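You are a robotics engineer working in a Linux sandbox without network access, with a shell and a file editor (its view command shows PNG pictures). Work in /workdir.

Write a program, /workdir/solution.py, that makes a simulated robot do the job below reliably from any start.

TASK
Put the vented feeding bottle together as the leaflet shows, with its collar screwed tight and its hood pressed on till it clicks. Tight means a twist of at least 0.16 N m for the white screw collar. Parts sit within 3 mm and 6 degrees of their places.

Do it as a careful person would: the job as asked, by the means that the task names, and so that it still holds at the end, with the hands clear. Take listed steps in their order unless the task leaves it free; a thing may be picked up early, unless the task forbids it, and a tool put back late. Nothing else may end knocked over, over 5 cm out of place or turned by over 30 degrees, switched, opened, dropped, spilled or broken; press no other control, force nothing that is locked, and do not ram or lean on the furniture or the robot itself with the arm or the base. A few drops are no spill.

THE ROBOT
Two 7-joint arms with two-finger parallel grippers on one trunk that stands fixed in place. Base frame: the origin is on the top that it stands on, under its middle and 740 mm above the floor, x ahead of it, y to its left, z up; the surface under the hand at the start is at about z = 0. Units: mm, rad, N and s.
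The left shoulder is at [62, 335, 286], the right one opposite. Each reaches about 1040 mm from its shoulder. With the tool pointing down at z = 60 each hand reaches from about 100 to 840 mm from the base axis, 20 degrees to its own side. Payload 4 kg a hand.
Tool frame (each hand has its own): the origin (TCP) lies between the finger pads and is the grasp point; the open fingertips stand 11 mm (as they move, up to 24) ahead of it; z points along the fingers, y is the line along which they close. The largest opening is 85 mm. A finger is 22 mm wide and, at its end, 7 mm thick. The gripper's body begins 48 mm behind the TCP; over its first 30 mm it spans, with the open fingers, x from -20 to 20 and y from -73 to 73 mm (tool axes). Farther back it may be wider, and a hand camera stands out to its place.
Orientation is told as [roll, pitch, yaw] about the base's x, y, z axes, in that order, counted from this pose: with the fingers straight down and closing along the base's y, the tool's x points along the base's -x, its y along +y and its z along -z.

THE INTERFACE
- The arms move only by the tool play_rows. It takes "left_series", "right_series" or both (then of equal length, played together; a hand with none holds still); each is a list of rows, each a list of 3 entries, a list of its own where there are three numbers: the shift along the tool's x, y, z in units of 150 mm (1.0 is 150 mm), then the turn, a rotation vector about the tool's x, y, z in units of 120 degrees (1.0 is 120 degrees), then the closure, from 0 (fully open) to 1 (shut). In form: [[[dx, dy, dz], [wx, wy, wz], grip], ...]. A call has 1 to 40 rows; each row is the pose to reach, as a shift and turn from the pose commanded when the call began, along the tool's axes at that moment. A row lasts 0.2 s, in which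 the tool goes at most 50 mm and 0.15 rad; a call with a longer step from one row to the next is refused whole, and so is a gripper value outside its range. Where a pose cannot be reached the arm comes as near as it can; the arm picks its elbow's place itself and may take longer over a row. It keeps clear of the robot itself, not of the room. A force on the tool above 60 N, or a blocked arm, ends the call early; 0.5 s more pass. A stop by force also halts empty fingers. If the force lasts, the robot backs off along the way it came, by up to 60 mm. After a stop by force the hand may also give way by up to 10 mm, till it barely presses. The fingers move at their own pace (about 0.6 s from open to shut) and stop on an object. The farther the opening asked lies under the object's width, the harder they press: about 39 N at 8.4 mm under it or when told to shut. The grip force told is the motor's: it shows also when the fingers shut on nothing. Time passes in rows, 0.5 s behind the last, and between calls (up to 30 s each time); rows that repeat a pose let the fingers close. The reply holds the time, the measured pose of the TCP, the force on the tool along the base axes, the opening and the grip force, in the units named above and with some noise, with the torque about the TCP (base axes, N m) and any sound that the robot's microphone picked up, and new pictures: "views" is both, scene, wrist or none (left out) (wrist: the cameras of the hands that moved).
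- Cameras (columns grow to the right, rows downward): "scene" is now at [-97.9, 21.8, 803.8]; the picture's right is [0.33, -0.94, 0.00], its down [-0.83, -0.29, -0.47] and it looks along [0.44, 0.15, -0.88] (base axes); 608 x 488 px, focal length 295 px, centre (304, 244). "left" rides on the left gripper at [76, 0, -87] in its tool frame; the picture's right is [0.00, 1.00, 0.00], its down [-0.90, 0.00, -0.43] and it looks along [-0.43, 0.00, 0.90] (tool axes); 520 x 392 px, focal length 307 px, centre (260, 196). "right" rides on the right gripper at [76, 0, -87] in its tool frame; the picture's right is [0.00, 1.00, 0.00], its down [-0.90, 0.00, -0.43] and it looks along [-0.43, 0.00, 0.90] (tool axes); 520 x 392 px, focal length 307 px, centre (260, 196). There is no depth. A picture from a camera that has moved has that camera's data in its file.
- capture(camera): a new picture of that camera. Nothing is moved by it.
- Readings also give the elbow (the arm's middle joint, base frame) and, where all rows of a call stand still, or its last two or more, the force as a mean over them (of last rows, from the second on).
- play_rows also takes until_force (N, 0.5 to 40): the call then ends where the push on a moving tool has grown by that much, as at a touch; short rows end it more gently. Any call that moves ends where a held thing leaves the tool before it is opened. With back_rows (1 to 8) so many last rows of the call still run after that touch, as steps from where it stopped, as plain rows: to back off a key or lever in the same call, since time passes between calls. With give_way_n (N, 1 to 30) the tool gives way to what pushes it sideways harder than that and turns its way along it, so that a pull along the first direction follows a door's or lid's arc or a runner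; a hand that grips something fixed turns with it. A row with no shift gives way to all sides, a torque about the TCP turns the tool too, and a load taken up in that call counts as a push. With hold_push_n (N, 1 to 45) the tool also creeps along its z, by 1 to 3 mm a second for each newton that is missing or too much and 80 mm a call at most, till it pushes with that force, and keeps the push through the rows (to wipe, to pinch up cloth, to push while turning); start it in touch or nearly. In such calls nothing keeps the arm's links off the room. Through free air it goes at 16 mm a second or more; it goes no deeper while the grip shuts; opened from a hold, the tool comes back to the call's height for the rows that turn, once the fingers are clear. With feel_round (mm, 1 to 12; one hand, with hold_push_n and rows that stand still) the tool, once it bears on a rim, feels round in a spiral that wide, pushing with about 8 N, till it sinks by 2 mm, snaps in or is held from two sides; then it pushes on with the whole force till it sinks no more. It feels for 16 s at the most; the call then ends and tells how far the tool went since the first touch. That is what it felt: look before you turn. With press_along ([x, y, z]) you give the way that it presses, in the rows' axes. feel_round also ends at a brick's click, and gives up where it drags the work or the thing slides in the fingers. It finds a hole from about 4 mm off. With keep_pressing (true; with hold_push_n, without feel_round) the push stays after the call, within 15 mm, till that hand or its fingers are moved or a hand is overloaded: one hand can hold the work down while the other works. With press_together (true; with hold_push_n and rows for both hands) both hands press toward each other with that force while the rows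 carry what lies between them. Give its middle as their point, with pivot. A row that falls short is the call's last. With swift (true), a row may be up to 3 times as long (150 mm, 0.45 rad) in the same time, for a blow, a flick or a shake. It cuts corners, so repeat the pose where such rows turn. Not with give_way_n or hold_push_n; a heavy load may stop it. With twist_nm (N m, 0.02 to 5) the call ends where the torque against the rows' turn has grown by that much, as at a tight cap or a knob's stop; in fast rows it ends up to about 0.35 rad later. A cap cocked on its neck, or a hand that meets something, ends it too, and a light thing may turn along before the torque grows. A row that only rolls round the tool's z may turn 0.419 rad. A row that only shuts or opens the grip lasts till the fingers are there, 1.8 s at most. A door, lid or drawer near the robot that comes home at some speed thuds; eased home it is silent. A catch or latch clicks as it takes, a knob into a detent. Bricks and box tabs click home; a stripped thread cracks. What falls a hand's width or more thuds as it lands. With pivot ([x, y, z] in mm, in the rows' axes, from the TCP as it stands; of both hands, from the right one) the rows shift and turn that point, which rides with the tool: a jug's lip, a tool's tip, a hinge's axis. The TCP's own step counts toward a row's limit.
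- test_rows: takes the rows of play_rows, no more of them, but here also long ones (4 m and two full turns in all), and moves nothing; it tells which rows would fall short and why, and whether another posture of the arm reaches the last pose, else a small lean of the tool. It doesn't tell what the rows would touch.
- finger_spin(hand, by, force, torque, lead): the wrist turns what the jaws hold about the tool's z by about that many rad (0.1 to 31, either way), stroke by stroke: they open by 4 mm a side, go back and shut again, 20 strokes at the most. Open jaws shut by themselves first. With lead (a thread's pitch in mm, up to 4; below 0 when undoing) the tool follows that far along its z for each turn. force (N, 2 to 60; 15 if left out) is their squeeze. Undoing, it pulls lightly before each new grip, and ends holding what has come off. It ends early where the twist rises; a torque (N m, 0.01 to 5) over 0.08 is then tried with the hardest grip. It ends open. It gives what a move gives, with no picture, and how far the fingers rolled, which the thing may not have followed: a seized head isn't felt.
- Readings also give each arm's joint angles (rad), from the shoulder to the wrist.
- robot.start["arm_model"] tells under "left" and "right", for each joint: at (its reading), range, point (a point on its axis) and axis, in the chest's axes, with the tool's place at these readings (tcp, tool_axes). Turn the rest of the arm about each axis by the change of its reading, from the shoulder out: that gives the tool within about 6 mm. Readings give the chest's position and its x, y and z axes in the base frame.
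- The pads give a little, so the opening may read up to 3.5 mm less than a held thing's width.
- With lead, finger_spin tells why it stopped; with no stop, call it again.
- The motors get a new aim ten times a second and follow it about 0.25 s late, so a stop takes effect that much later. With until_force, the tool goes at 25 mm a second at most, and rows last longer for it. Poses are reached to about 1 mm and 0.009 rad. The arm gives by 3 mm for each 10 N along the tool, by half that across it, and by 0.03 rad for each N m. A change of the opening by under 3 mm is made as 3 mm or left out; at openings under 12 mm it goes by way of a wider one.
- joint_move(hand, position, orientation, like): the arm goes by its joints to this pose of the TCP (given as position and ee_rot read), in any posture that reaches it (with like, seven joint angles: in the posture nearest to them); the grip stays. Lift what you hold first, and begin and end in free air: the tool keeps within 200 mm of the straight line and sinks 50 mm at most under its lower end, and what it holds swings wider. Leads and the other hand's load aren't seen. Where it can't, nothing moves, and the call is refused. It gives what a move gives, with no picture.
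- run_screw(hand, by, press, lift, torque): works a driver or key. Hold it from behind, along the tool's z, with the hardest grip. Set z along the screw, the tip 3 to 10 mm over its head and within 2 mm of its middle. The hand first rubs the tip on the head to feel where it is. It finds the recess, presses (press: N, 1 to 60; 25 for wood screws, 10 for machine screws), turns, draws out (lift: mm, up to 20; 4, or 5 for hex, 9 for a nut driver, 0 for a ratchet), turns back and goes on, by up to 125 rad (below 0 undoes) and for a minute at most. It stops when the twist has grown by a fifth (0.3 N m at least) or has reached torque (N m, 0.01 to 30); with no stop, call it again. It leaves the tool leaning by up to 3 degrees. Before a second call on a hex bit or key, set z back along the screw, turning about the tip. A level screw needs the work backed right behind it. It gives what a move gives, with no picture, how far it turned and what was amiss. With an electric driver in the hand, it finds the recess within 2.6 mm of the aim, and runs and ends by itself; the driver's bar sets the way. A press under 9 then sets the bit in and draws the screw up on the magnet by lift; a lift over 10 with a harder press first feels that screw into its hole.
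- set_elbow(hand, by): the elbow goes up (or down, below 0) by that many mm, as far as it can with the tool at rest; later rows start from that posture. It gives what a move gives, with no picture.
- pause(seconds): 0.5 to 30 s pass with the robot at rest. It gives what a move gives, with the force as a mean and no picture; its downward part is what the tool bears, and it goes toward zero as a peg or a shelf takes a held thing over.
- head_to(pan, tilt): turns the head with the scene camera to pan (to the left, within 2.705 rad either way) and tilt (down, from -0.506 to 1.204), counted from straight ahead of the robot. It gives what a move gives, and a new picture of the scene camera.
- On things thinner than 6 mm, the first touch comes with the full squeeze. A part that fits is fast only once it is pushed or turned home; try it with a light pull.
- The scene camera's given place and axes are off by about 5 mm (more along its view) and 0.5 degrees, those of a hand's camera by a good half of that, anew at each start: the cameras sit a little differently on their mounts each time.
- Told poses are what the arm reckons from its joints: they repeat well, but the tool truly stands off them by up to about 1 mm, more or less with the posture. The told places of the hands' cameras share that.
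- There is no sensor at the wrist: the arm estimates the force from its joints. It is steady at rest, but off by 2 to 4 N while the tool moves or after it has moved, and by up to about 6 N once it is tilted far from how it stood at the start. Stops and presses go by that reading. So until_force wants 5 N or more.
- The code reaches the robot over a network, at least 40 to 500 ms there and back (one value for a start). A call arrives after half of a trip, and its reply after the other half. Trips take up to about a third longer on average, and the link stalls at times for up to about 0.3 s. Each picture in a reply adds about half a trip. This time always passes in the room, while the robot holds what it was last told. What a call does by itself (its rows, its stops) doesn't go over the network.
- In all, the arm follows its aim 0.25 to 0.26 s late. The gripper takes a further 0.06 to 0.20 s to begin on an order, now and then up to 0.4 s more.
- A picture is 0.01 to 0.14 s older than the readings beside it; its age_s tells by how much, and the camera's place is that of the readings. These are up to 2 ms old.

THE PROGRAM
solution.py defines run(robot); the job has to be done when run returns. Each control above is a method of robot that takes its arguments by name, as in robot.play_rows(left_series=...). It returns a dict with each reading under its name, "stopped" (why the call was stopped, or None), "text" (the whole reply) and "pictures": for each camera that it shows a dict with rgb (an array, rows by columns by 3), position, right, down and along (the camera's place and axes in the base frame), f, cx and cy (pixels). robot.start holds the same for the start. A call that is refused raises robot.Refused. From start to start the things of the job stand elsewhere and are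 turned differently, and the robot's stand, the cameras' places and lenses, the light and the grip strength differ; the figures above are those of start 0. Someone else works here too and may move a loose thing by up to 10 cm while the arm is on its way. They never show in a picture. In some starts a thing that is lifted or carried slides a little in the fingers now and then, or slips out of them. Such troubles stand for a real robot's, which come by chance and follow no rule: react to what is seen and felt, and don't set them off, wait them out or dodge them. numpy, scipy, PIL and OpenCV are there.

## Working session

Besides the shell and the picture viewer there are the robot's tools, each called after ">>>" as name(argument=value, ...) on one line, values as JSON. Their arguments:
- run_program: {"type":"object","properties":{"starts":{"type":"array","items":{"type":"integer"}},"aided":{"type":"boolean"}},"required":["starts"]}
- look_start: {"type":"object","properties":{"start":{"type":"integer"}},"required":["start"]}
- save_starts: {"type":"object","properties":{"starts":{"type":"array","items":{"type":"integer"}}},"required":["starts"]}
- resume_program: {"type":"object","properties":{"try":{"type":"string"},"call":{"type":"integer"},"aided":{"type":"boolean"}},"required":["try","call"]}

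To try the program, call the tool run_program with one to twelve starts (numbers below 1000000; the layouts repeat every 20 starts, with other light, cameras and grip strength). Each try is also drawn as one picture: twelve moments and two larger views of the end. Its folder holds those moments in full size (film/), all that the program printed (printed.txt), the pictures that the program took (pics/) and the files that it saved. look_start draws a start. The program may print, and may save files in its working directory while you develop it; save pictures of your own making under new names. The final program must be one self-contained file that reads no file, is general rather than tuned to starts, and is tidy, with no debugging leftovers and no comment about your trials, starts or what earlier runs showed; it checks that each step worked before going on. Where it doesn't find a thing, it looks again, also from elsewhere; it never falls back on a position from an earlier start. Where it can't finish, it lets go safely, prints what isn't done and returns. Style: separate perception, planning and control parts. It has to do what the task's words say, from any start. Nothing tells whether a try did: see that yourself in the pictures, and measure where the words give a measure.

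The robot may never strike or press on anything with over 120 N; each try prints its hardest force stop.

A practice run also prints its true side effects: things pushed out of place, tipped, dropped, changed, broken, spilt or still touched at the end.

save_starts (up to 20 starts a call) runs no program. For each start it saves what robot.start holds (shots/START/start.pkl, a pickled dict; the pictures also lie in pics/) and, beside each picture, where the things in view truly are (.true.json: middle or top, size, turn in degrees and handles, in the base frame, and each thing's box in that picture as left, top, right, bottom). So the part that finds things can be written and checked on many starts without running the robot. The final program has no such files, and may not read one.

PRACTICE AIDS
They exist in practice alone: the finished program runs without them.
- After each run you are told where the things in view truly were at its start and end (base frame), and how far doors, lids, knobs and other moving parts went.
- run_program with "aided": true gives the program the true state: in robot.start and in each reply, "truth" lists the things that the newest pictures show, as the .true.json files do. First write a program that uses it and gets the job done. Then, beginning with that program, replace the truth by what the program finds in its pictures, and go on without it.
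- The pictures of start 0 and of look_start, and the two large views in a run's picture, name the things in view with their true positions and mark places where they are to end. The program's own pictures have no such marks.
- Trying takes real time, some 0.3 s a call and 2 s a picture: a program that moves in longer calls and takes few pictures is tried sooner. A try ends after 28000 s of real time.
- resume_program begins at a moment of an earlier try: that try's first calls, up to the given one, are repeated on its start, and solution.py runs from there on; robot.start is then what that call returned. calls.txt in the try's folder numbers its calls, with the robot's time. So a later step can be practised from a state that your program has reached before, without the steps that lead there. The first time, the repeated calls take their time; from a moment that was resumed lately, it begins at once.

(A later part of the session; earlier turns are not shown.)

```bash
cd /workdir; ls; wc -l src/*; cat tools/build.sh; ls runs | tail -20
```

```text
pics
runs
shots
solution.py
src
src_old
src_v2
start0
tmp
tools
  200 src/a_model.py
  616 src/b_see.py
   41 src/b_stub.py
  404 src/c_plan.py
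  552 src/d_control.py
   68 src/e_spy.py
 1881 total
#!/bin/bash
cd /workdir/src; cat a_model.py b_see.py c_plan.py d_control.py ${1:+e_spy.py} > ../solution.py; cd ..; python3 -m pyflakes solution.py 2>/dev/null | grep -v "imported but\|redefinition"; python3 -c "import solution"; rm -f trace.txt; wc -l solution.py
025_start14
025_start15
025_start19
025_start5
025_start6
026_start19
027_start19
027_start21
027_start22
027_start23
027_start25
027_start27
027_start28
027_start29
027_start32
027_start36
027_start37
027_start38
028_start28
029_start28
```

```bash
cd /workdir; cat src/a_model.py
```

```text
"""Assembles the vented feeding bottle: vent tube, vent plug, teat, screw collar, hood.

Lengths are in mm, angles in rad, forces in N; places are in the robot's base frame.
The file has four parts: the model of the things, perception, planning and control.
"""
import itertools
from dataclasses import dataclass, field

import cv2
import numpy as np
from scipy.optimize import least_squares, minimize
from scipy.spatial.transform import Rotation

# ======================================================================================
# Model: frames, the parts of the bottle, and what is known about the table
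# ======================================================================================

UP = np.array([0.0, 0.0, 1.0])
TOOL_DOWN = np.diag([-1.0, 1.0, -1.0])
SIDES = ("left", "right")
FULL_OPENING = 85.0
CAMERA_PLACE, CAMERA_AXIS = np.array([76.0, 0.0, -87.0]), np.array([-0.43, 0.0, 0.903])   # tool frame
TRAY_FLOOR = 4.0


def unit(v):
    return v / np.maximum(np.linalg.norm(v, axis=-1, keepdims=True), 1e-9)


def turn(rotvec):
    return Rotation.from_rotvec(rotvec).as_matrix()


def heading(angle):
    return np.array([np.cos(angle), np.sin(angle), 0.0])


def angle_between(a, b):
    return float(np.arccos(np.clip(np.dot(a, b), -1.0, 1.0)))


def turn_onto(a, b):
    """The smallest rotation that takes the direction a to the direction b."""
    return turn(unit(np.cross(a, b)) * angle_between(a, b))


def tool_axes(yaw, lean=0.0):
    """Fingers down, the camera looking along yaw; lean swings the fingers that way."""
    return turn(UP * yaw) @ turn([0.0, -lean, 0.0]) @ TOOL_DOWN


@dataclass(frozen=True, eq=False)
class Frame:
    """A place p with axes R (columns)."""
    p: np.ndarray
    R: np.ndarray

    def shifted(self, by):
        return Frame(self.p + by, self.R)

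    def backed(self, distance):
        return self.shifted(-distance * self.R[:, 2])

    def at_height(self, z):
        return self.shifted(UP * (z - self.p[2]))

    def toward(self, other, share):
        swing = Rotation.from_matrix(self.R.T @ other.R).as_rotvec()
        return Frame(self.p + share * (other.p - self.p), self.R @ turn(share * swing))

    def gap(self, other):
        """Distance and angle to another frame."""
        swing = Rotation.from_matrix(self.R.T @ other.R).magnitude()
        return float(np.linalg.norm(other.p - self.p)), float(swing)


@dataclass(frozen=True, eq=False)
class Pose:
    """Where a round part is: the middle of its lower end, and its axis from there."""
    foot: np.ndarray
    axis: np.ndarray = field(default_factory=lambda: UP)

    def at(self, height):
        return self.foot + height * self.axis

    def shifted(self, by):
        return Pose(self.foot + by, self.axis)

    def within(self, frame):
        return Pose(frame.R.T @ (self.foot - frame.p), frame.R.T @ self.axis)

    def carried_by(self, frame):
        return Pose(frame.p + frame.R @ self.foot, frame.R @ self.axis)

    @property
    def tilt(self):
        return angle_between(self.axis, UP)

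    @property
    def lies(self):
        return bool(np.sin(self.tilt) > 0.45)

    @property
    def stands(self):
        return self.tilt < 0.45


@dataclass(frozen=True, eq=False)
class Part:
    name: str
    height: float
    radius: float
    seat: float = 0.0      # height of its foot in the finished bottle
    tips: float = 0.0      # height above its foot that the fingertips go down to
    width: float = 0.0     # its width where it is gripped
    squeeze: float = 0.0   # the opening asked for to grip it
    push: float = 0.0      # the most force that seating it may take
    leeway: float = 3.0    # how far above its seat it may come to rest
    rests: tuple = ()      # the tilts, in degrees, at which it can lie after a fall


BOTTLE = Part("bottle", 125.0, 29.0, tips=60.0, width=58.0)
TUBE = Part("vent tube", 121.0, 23.0, seat=12.0, tips=111.0, width=46.0, squeeze=39.0, push=24.0, rests=(80,))
PLUG = Part("vent plug", 18.0, 23.0, seat=127.0, tips=10.0, width=24.0, squeeze=16.0, push=36.0, leeway=4.0, rests=(180,))
TEAT = Part("teat", 41.0, 23.0, seat=135.5, tips=5.0, width=37.0, squeeze=30.0, leeway=5.5, rests=(116,))
COLLAR = Part("screw collar", 34.0, 29.0, seat=114.0, tips=11.0, width=58.0, squeeze=48.0, push=14.0, rests=(90, 180))
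HOOD = Part("hood", 41.0, 27.5, seat=142.5, tips=11.0, width=55.0, squeeze=47.0, push=14.0, rests=(98, 180))
FLANGE = Part("flange of the vent plug", 18.0, 23.0, tips=2.0, width=46.0, squeeze=39.0)
STAND = Part("stand of the vent tube", 64.0, 15.0)
ORDER = (TUBE, PLUG, TEAT, COLLAR, HOOD)

THREAD_PITCH = 3.0
THREAD_TRAVEL = 6.0         # the loose collar rests this far above its seat
TEAT_RIDE = 9.5             # a pinched teat rides this high, on the boss of the plug
LEAFLET_WIDTH, LEAFLET_HEIGHT, LEAFLET_DEPTH, LEAFLET_LEAN = 420.0, 265.0, 193.0, 134.0


@dataclass
class Load:
    """A part in a hand."""
    part: Part
    origin: Pose            # where it was taken from
    pose: Pose              # in the tool frame
    bias: np.ndarray        # how far off that the hand's camera makes it out


@dataclass
class World:
    """What the robot believes."""
    places: dict = field(default_factory=dict)    # Part -> Pose of what is neither held nor fitted
    homes: dict = field(default_factory=dict)     # Part -> Pose at the start
    disturbed: set = field(default_factory=set)   # the parts that may have left their tray's floor
    fitted: list = field(default_factory=list)    # the parts on the bottle, in their order
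    leaflet: Frame = None                         # the middle of its front foot; y points back
    tight: bool = False
    clicked: bool = False

    def seat_of(self, part):
        raised = THREAD_TRAVEL if part is COLLAR and not self.tight else 0.0
        return self.places[BOTTLE].shifted(UP * (part.seat + raised))

    def stack_top(self):
        return max(self.seat_of(part).foot[2] + part.height for part in [BOTTLE] + self.fitted)

    def members(self, thing):
        """The parts [(part, pose)] to know a thing by: for the bottle, the two on top."""
        if thing is not BOTTLE:
            return [(thing, self.places[thing])]
        return [(part, self.seat_of(part)) for part in ([BOTTLE] + self.fitted)[:-3:-1]]

    def others(self, thing):
        """The parts [(part, pose)] that may hide a thing."""
        others = [(part, pose) for part, pose in self.places.items() if part not in (thing, BOTTLE)]
        if thing is not BOTTLE and not (thing in self.places and self.on_bottle(thing)):
            others += [(part, self.seat_of(part)) for part in self.fitted]
        return others

    def overlap(self, part, pose, other):
        apart = (pose.at(part.height / 2) - self.places[other].at(other.height / 2))[:2]
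        return np.hypot(*apart) < 0.7 * (part.radius + other.radius)

    def on_bottle(self, part):
        pose = self.places[part]
        return bool(BOTTLE in self.places and self.overlap(part, pose, BOTTLE) and pose.at(part.height)[2] > BOTTLE.height)

    def at_seat(self, part, pose, aside, above):
        off = pose.at(part.tips) - self.seat_of(part).at(part.tips)
        return np.hypot(*off[:2]) < aside and abs(off[2]) < above and pose.tilt < np.radians(6)

    def has_room(self, part, pose):
        """Whether the part can be there without standing in another one, or in the leaflet."""
        if self.leaflet is not None:
            x, y, _ = pose.within(self.leaflet).foot
            if abs(x) < LEAFLET_WIDTH / 2 and -part.radius / 2 < y < LEAFLET_DEPTH:
                return False
        return not any(self.overlap(part, pose, other) for other in self.places if other not in (part, STAND))

    def left_to_do(self):
        steps = [f"the {part.name} is not fitted" for part in ORDER if part not in self.fitted]
        return steps + ["the collar is not tight"] * (not self.tight) + ["the hood has not clicked"] * (not self.clicked)
```

```bash
cd /workdir; cat src/d_control.py
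```

```text
# ======================================================================================
# Control: the hands, and the steps of the job
# ======================================================================================

ROW_SHIFT, ROW_TURN, MOST_ROWS = 150.0, np.radians(120.0), 40
STILL = (np.zeros(3), np.zeros(3))
TOUCH = 6.0                 # N
TIGHT_TWIST = 0.5           # N m, well over the 0.16 asked for
ATTEMPTS = 9


class Setback(Exception):
    """A step went wrong in a way that another attempt may mend."""


class Failure(Exception):
    """The job can't be finished."""


class Link:
    """The robot, its latest readings, and how many clicks it has heard."""

    def __init__(self, robot):
        self.robot = robot
        self.readings = dict(robot.start)
        self.clicks = 0

    def call(self, control, **arguments):
        try:
            reply = getattr(self.robot, control)(**arguments)
        except self.robot.Refused as refusal:
            raise Setback(f"the robot refused {control} ({refusal})") from refusal
        self.readings.update(reply)
        self.clicks += any(line.strip().startswith("heard") and ("snap" in line or "click" in line)
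                           for line in reply["text"].splitlines())
        return reply


class Hand:
    def __init__(self, link, arm):
        self.link, self.arm, self.side = link, arm, arm.side
        self.asked = FULL_OPENING
        self.load = None
        self.way_out = []       # frames that lead it off the bottle's side
        self.is_parked = False

    def read(self, name):
        return np.array(self.link.readings[f"{self.side}_{name}"], float)

    @property
    def frame(self):
        return Frame(self.read("position"), Rotation.from_euler("xyz", self.read("ee_rot")).as_matrix() @ TOOL_DOWN)

    @property
    def opening(self):
        return float(self.read("gripper_width"))

    def holds(self, part):
        """Whether the fingers have been stopped by something of the part's width."""
        if part is TEAT:
            return 1.2 < self.read("finger_force") and self.opening < part.width
        return abs(self.opening - part.width) < 4.5

    def play(self, rows, **options):
        closure = float(np.clip(1 - self.asked / FULL_OPENING, 0, 1))
        series = [[list(shift / ROW_SHIFT), list(swing / ROW_TURN), closure] for shift, swing in rows]
        self.is_parked = False
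        stopped = self.link.call("play_rows", **{f"{self.side}_series": series}, **options)["stopped"]
        if self.load and "left the tool" in (stopped or ""):
            self.drop_load()
        return stopped

    def drop_load(self):
        part, self.load = self.load.part, None
        raise Setback(f"the {part.name} slipped out of the fingers")

    def move(self, goal, stride=30.0):
        """Goes straight to a goal in free air, easing in and out."""
        start = self.frame
        shift = start.R.T @ (goal.p - start.p)
        swing = Rotation.from_matrix(start.R.T @ goal.R).as_rotvec()
        count = int(1.5 * max(np.linalg.norm(shift) / stride, np.linalg.norm(swing) / 0.13)) + 1
        if count >= MOST_ROWS:
            self.move(start.toward(goal, 0.5), stride)
            return self.move(goal, stride)
        shares = np.arange(1, count + 1) / count
        stopped = self.play([(share * shift, share * swing) for share in np.r_[shares ** 2 * (3 - 2 * shares), 1.0]])
        if stopped or self.frame.gap(goal)[0] > 15:
            raise Setback(f"the {self.side} hand didn't get where it was sent ({stopped or 'out of reach'})")

    def settle(self, goal):
        """Moves, and takes out the small error that is left."""
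        self.move(goal)
        distance, angle = self.frame.gap(goal)
        if distance > 0.35 or angle > 0.005:
            self.move(goal)

    def feel(self, goal, force=TOUCH):
        """Goes slowly to the goal or till it meets that force, and tells whether it did."""
        start = self.frame
        shift = start.R.T @ (goal.p - start.p)
        count = min(int(np.linalg.norm(shift) / 2.5) + 1, MOST_ROWS)
        return bool(self.play([(shift * k / count, np.zeros(3)) for k in range(1, count + 1)], until_force=force))

    def press(self, force):
        """Pushes straight down with that force; the arm gives by a mm for every 3 N."""
        return self.feel(self.frame.shifted(-UP * (8 + force / 2)), force)

    def grip(self, opening):
        if opening != self.asked or abs(opening - self.opening) > 2:
            self.asked = opening
            self.play([STILL] * 6)

    def take_hold(self, part):
        """Shuts the fingers, and tells whether they come to hold the part with a steady force."""
        self.grip(part.squeeze)
        for _ in range(4):
            force = self.read("finger_force")
            self.link.call("pause", seconds=0.5)
            if abs(self.read("finger_force") - force) < 2 + 0.12 * force:
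                return self.holds(part)
        return False

    def rise(self):
        here = self.frame
        if here.p[2] < TRAVEL_HEIGHT - 5:
            self.move(self.arm.aloft(here), stride=42.0)

    def swing_to(self, goal):
        """Goes by the joints, high over the table, in pieces short enough to foresee."""
        self.rise()
        self.is_parked = False
        first, last = self.read("joint angles"), self.arm.joints(goal)
        count = int(np.max(np.abs(last - first) / [1.0, 1.0, 1.0, 1.2, 1.2, 1.2, 7.0])) + 1
        for k in range(1, count + 1):
            joints = first + (last - first) * k / count
            frame = goal if k == count else self.arm.frame(joints)
            frame = frame.at_height(max(frame.p[2], TRAVEL_HEIGHT))
            self.link.call("joint_move", hand=self.side, position=list(frame.p), like=list(joints),
                           orientation=list(Rotation.from_matrix(frame.R @ TOOL_DOWN).as_euler("xyz")))

    def travel(self, goal):
        """Goes to a goal in free air: straight where that is near, else from above."""
        distance, angle = self.frame.gap(goal)
        if distance > 110 or angle > 0.1:
            self.swing_to(self.arm.aloft(goal))
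        if self.frame.gap(goal)[0] > 2:
            self.move(goal, stride=42.0)

    def park(self):
        if not self.is_parked:
            self.swing_to(self.arm.parked())
            self.is_parked = True

    def withdraw(self):
        """Takes the empty hand off whatever it is at, and opens it."""
        if self.opening < FULL_OPENING - 3:
            self.grip(FULL_OPENING if self.way_out else min(max(self.opening + PLAY, self.asked), FULL_OPENING))
        while self.way_out:
            self.move(self.way_out.pop())
        if self.frame.p[2] < 205:
            self.move(self.frame.backed(np.clip(180 - self.frame.p[2], 65, FAR_HOVER)))
        self.grip(FULL_OPENING)

    def look(self):
        picture = self.link.call("capture", camera=self.side)["pictures"][self.side]
        return View(picture, self.side, self.frame, self.opening)


class Job:
    def __init__(self, robot):
        self.link = Link(robot)
        self.world = World()
        self.eyes = Eyes(self.world)
        self.planner = Planner(robot.start, self.world)
        self.hands = {side: Hand(self.link, self.planner.arms[side]) for side in SIDES}
        self.working = self.hands["left"]
        self.calibrated = set()
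        self.shunned = []       # grasps at which the present step went wrong
        self.jammed = False
        self.clicks_before = 0

    def use(self, side):
        """Parks the other hand and returns this one."""
        self.hands[SIDES[side == "left"]].park()
        self.working = self.hands[side]
        return self.working

    def sides(self):
        return sorted(SIDES, key=lambda side: side != self.working.side)

    # ---- looking ----

    def views_from(self, side, frames):
        for frame in frames:
            try:
                self.use(side).swing_to(frame)
            except Setback as setback:
                print(f"A look is left out: {setback}.")
            else:
                yield self.working.look()

    def survey(self):
        for hand in self.hands.values():
            hand.rise()
        views = []
        for further in (False, True):
            for side in self.sides():
                views += self.views_from(side, self.planner.lookouts(side, further))
            missing = self.eyes.survey(views)
            if not missing:
                return
        raise Failure("not found: " + ", ".join(missing))

    def searching(self, place, thorough):
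        """Yields ever more views, and how far round the place they are to be searched."""
        views = []
        if not thorough:
            if angle_between(-self.working.frame.R[:, 2], UP) < 0.6:
                views.append(self.working.look())
                yield views, 130
            for side in self.sides():
                for view in self.views_from(side, self.planner.viewpoints(side, place)):
                    views.append(view)
                    yield views, 200
        for further in (False, True):
            for side in self.sides():
                views += self.views_from(side, self.planner.lookouts(side, further))
            yield views, 1000

    def find(self, thing, place, thorough=False):
        """Looks for a thing near a place, then from round it, then all over the table."""
        world, eyes = self.world, self.eyes
        if thing is not BOTTLE:
            world.places.pop(thing, None)
            world.disturbed.add(thing)
        at_bottle = thing is not BOTTLE and np.hypot(*(place - world.places[BOTTLE].foot)[:2]) < 90
        for views, reach in self.searching(place, thorough):
            if eyes.locate(thing, views, place, reach) or at_bottle and eyes.locate_on_top(thing, views, reach):
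                return
        raise Failure(f"the {thing.name} is not to be found")

    def measure(self, hand, thing):
        if not self.eyes.measure(thing, hand.look()):
            raise Setback(f"the {thing.name} is not where it was")

    def close_in(self, hand, thing, grasp, holder=None):
        """Brings the open fingers round the top part of a thing, measuring it from ever nearer."""
        def goal():
            return grasp_frame(grasp.handle, self.world.members(thing)[0][1], grasp.frame.R)

        start = goal().backed(HOVER + 20 if holder else FAR_HOVER)
        hand.travel(start)
        hand.grip(FULL_OPENING)
        self.eyes.begin(thing, hand.side)
        self.measure(hand, thing)
        if hand.side not in self.calibrated:
            for frame in self.planner.swivels(hand.side, start, holder):
                hand.move(frame)
                self.measure(hand, thing)
            hand.move(start)
        hand.move(goal().backed(HOVER))
        self.measure(hand, thing)
        hand.asked = grasp.handle.width + PLAY
        hand.settle(goal().backed(35))
        if hand.feel(goal(), 7.0) and hand.frame.gap(goal())[0] > 2.5:
            raise Setback(f"the fingers touched something on their way to the {thing.name}")
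        self.measure(hand, thing)
        self.calibrated.add(hand.side)
        distance = hand.frame.gap(goal())[0]
        if distance > 7:
            raise Setback(f"the {thing.name} has been moved")
        if distance > 1.2:
            hand.settle(goal())

    # ---- fitting a part ----

    def seize(self, part, grasp):
        hand = self.use(grasp.side)
        self.shunned.append(grasp)
        self.close_in(hand, part, grasp)
        if not hand.take_hold(grasp.handle):
            raise Setback(f"the fingers didn't get hold of the {part.name}")
        self.shunned.pop()
        return hand

    def stand_up(self, part):
        """Takes a part that has fallen over or into a tight spot, and sets it down where it is easier to take."""
        grasp, path = self.planner.righting(part, self.shunned)
        if grasp is None:
            raise Setback(f"no hand can take the {part.name}")
        hand = self.seize(part, grasp)
        origin = self.world.places.pop(part)
        hand.load = Load(part, origin, origin.within(hand.frame), np.zeros(3))
        for frame in path[:-1] + [path[-1].shifted(UP * 20)]:
            hand.move(frame, stride=25.0)
        hand.feel(path[-1].shifted(-10 * UP))
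        hand.load = None
        hand.withdraw()
        self.find(part, path[-1].p)

    def take(self, part):
        for _ in range(4):
            grasp = self.planner.pick(part, self.working.side, self.shunned)
            if grasp:
                break
            self.stand_up(part)
        else:
            raise Setback(f"the {part.name} doesn't come to stand")
        hand = self.seize(part, grasp)
        hand.load = self.eyes.take_up(part, hand.look())
        if not hand.load:
            raise Setback(f"the {part.name} isn't seen in the fingers")
        del self.world.places[part]
        return hand

    def check_load(self, hand):
        """Looks how the load sits in the fingers now, and returns the view."""
        view = hand.look()
        if not self.eyes.follow(hand.load, view) and not hand.holds(hand.load.part):
            hand.drop_load()
        return view

    def aim(self, hand):
        """Carries the load up to the bottle, looks at both, and returns the tool's axes for seating it."""
        load = hand.load
        hand.move(self.planner.carrying(load.part, load.pose, hand.frame), stride=25.0)
        for _ in range(3):
            expected = self.world.places[BOTTLE].foot
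            _, down = self.planner.setting(hand.side, load.part, load.pose, hand.frame)
            if down is None:
                raise Setback(f"the {hand.side} hand can't bring the {load.part.name} to the bottle")
            views, over = [], self.planner.carrying(load.part, load.pose, down)
            for height in (0, 90):
                hand.move(self.planner.beside(over.shifted(UP * height)), stride=25.0)
                views.append(self.check_load(hand))
                if self.eyes.locate(BOTTLE, views[-1:], expected, 130, [(load.part, load.pose.carried_by(hand.frame))]):
                    break
            else:
                raise Setback("the bottle is not where it was")
            if len(views) == 1 and np.linalg.norm(self.world.places[BOTTLE].foot - expected) < 15:
                return down.R
        raise Setback("the bottle doesn't stay in its place")

    def seating(self, hand, axes):
        return seat_frame(hand.load.pose, self.world.seat_of(hand.load.part), axes)

    def lower(self, hand, axes):
        """Brings the load down to a little above its seat."""
        load = hand.load
        over = self.planner.carrying(load.part, load.pose, self.seating(hand, axes))
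        gap = UP * min(over.p[2] - self.seating(hand, axes).p[2], 45.0 if load.part is TUBE else 30.0)
        hand.move(over, stride=25.0)
        hand.move(self.seating(hand, axes).shifted(gap))
        self.check_load(hand)
        hand.settle(self.seating(hand, axes).shifted(gap))

    def push_home(self, hand):
        """Sets the load on its seat and pushes on it. Tells whether it went down far enough."""
        part, goal = hand.load.part, self.seating(hand, hand.frame.R)
        touched = hand.feel(goal.shifted(-7 * UP))
        for force in (part.push / 2, part.push):
            if touched and force and (hand.frame.p[2] > goal.p[2] + 1.0 or part is PLUG and force < part.push):
                hand.press(force)
        return hand.frame.p[2] < goal.p[2] + (TEAT_RIDE + 3 if part is TEAT else part.leeway) and (touched or part is TEAT)

    def set_on(self, hand):
        for _ in range(3):
            self.lower(hand, self.aim(hand))
            if self.push_home(hand):
                return
        raise Setback(f"the {hand.load.part.name} doesn't go on")

    def let_go(self, hand):
        part, seated = hand.load.part, self.seating(hand, hand.frame.R)
        hand.load = None
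        if part is TEAT:        # free of the pinch it slips over the boss, pushed by its flange
            hand.grip(part.width + 1)
            hand.feel(seated.shifted(-8 * UP))
            if hand.frame.p[2] > seated.p[2] + 1.0:
                hand.press(25.0)
        hand.grip(part.width + PLAY)
        hand.move(hand.frame.shifted(UP * 65))
        hand.grip(FULL_OPENING)

    def is_seated(self, part):
        """Looks whether the part sits on the bottle as it should."""
        hand, views = self.working, []
        for rise in (0, 40):
            if rise:
                hand.move(self.planner.beside(hand.frame.shifted(UP * rise)))
            views.append(hand.look())
            pose = self.eyes.inspect(part, views)
            if pose and self.world.at_seat(part, pose, 3.0 if part is TEAT else 8.0, part.leeway + 1.0):
                return True
        return False

    def fit_part(self, part):
        hand = self.take(part)
        if not (self.world.at_seat(part, hand.load.origin, 2.0, 10.0) and self.push_home(hand)):
            self.set_on(hand)
        self.let_go(hand)
        if not self.is_seated(part):
            raise Setback(f"the {part.name} doesn't sit right")
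        self.world.fitted.append(part)

    # ---- screwing and clicking ----

    def hold_bottle(self, holder):
        hand = self.use(holder.side)
        aloft, above, near, frame = self.planner.holder_path(holder)
        hand.swing_to(aloft)
        hand.grip(FULL_OPENING)
        hand.move(above, stride=42.0)
        hand.way_out = [above]
        if self.eyes.has_moved(hand.look()):
            raise Setback("the bottle has been moved")
        hand.settle(near)
        hand.way_out.append(near)
        if hand.feel(frame, 7.0) and hand.frame.gap(frame)[0] > 12:
            raise Setback("the fingers touched something on their way to the bottle")
        if not hand.take_hold(BOTTLE):
            raise Setback("the fingers didn't get hold of the bottle")

    def spin(self, hand, by):
        """Turns the collar, and tells whether the twist rose to what is asked."""
        reply = self.link.call("finger_spin", hand=hand.side, by=by, force=15.0, torque=TIGHT_TWIST,
                               lead=np.sign(by) * THREAD_PITCH)
        hand.asked = hand.opening
        return "rose to the torque" in reply["text"]

    def tighten(self):
        world, plan = self.world, self.planner.screwing()
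        if plan is None:
            raise Failure("the hands can't reach the bottle and its collar together")
        holder, turner = plan
        self.hold_bottle(holder)
        hand = self.working = self.hands[turner.side]
        self.close_in(hand, BOTTLE, turner, holder)
        if self.jammed:
            self.spin(hand, -7.0)
        if not any(self.spin(hand, 14.0) for _ in range(3)):
            raise Setback("the collar doesn't get tight")
        world.tight = True
        hand.withdraw()
        self.jammed = not self.is_seated(COLLAR)
        if self.jammed:
            world.tight = False
            raise Setback("the collar got tight before it was down")
        self.withdraw()

    def click_hood(self):
        hand = self.working
        top = self.world.seat_of(HOOD).at(HOOD.height)
        grasp = self.planner.pressing(hand.side, top, hand.frame)
        if grasp is None:
            raise Setback("no hand can press on the hood")
        hand = self.use(grasp.side)
        hand.travel(grasp.frame.backed(45))
        self.eyes.begin(BOTTLE, hand.side)
        self.measure(hand, BOTTLE)
        frame = grasp.frame.shifted(self.world.seat_of(HOOD).at(HOOD.height) - top)
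        hand.asked = PRESS_OPENING
        hand.settle(frame.shifted(UP * 20))
        hand.grip(PRESS_OPENING)
        hand.feel(frame.shifted(-4 * UP))
        if self.link.clicks == self.clicks_before:
            hand.press(40.0)
        if self.link.clicks == self.clicks_before:
            hand.play([STILL] * 15, hold_push_n=45.0, press_along=list(hand.frame.R.T @ -UP))
        hand.move(frame.shifted(UP * 45))
        hand.grip(FULL_OPENING)
        if self.link.clicks == self.clicks_before or not self.is_seated(HOOD):
            raise Setback("the hood hasn't clicked home")
        self.world.clicked = True

    # ---- the whole job ----

    def put_back(self, hand):
        """Sets the load down where it was taken from."""
        load = hand.load
        lifted = self.planner.carrying(load.part, load.pose, hand.frame)
        down = seat_frame(load.pose, load.origin, hand.frame.R)
        hand.move(lifted, stride=25.0)
        hand.move(self.planner.carrying(load.part, load.pose, down), stride=25.0)
        hand.settle(down.shifted(UP * (STAND.height + 10 if load.part is TUBE else 15)))
        hand.feel(down.shifted(-5 * UP))
        hand.load = None
        self.world.places[load.part] = load.origin

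    def withdraw(self):
        """Frees both hands and takes them off the things: the one on top first."""
        if self.working.load:
            self.put_back(self.working)
        self.working.withdraw()
        for hand in self.hands.values():
            if hand.way_out and hand is not self.working:
                self.use(hand.side).withdraw()

    def recover(self, part, thorough):
        """After a setback: frees the hands, and finds out where things are now."""
        world, last = self.world, self.working.frame.p
        try:
            self.withdraw()
        except Setback:
            self.withdraw()
        if part not in world.fitted:
            self.find(part, world.places[part].at(part.tips) if part in world.places else last, thorough)
        if part in world.fitted or not world.on_bottle(part):
            self.find(BOTTLE, world.places[BOTTLE].foot, thorough)

    def persist(self, part, step, *arguments):
        """Does a step that has to do with the part, again and again if need be."""
        self.shunned = []
        for attempt in range(ATTEMPTS):
            try:
                return step(*arguments)
            except Setback as setback:
                print(f"Another attempt is needed: {setback}.")
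                self.recover(part, thorough=attempt % 3 == 2)
        raise Failure(f"{ATTEMPTS} attempts at the {part.name} went wrong")

    def assemble(self):
        self.survey()
        for part in ORDER:
            self.clicks_before = self.link.clicks
            self.persist(part, self.fit_part, part)
            if part is COLLAR:
                self.persist(part, self.tighten)
        self.persist(HOOD, self.click_hood)

    def finish(self):
        """Lets go of everything and takes the hands clear."""
        for _ in range(2):
            try:
                self.withdraw()
                return self.working.rise()
            except Setback as setback:
                print(f"While the hands were taken clear, {setback}.")


def run(robot):
    job = Job(robot)
    try:
        job.assemble()
    except (Failure, Setback) as trouble:
        print(f"Stopped, because {trouble}. Not done: {'; '.join(job.world.left_to_do())}.")
    else:
        print("The bottle is put together: the collar is tight and the hood has clicked.")
    job.finish()
```

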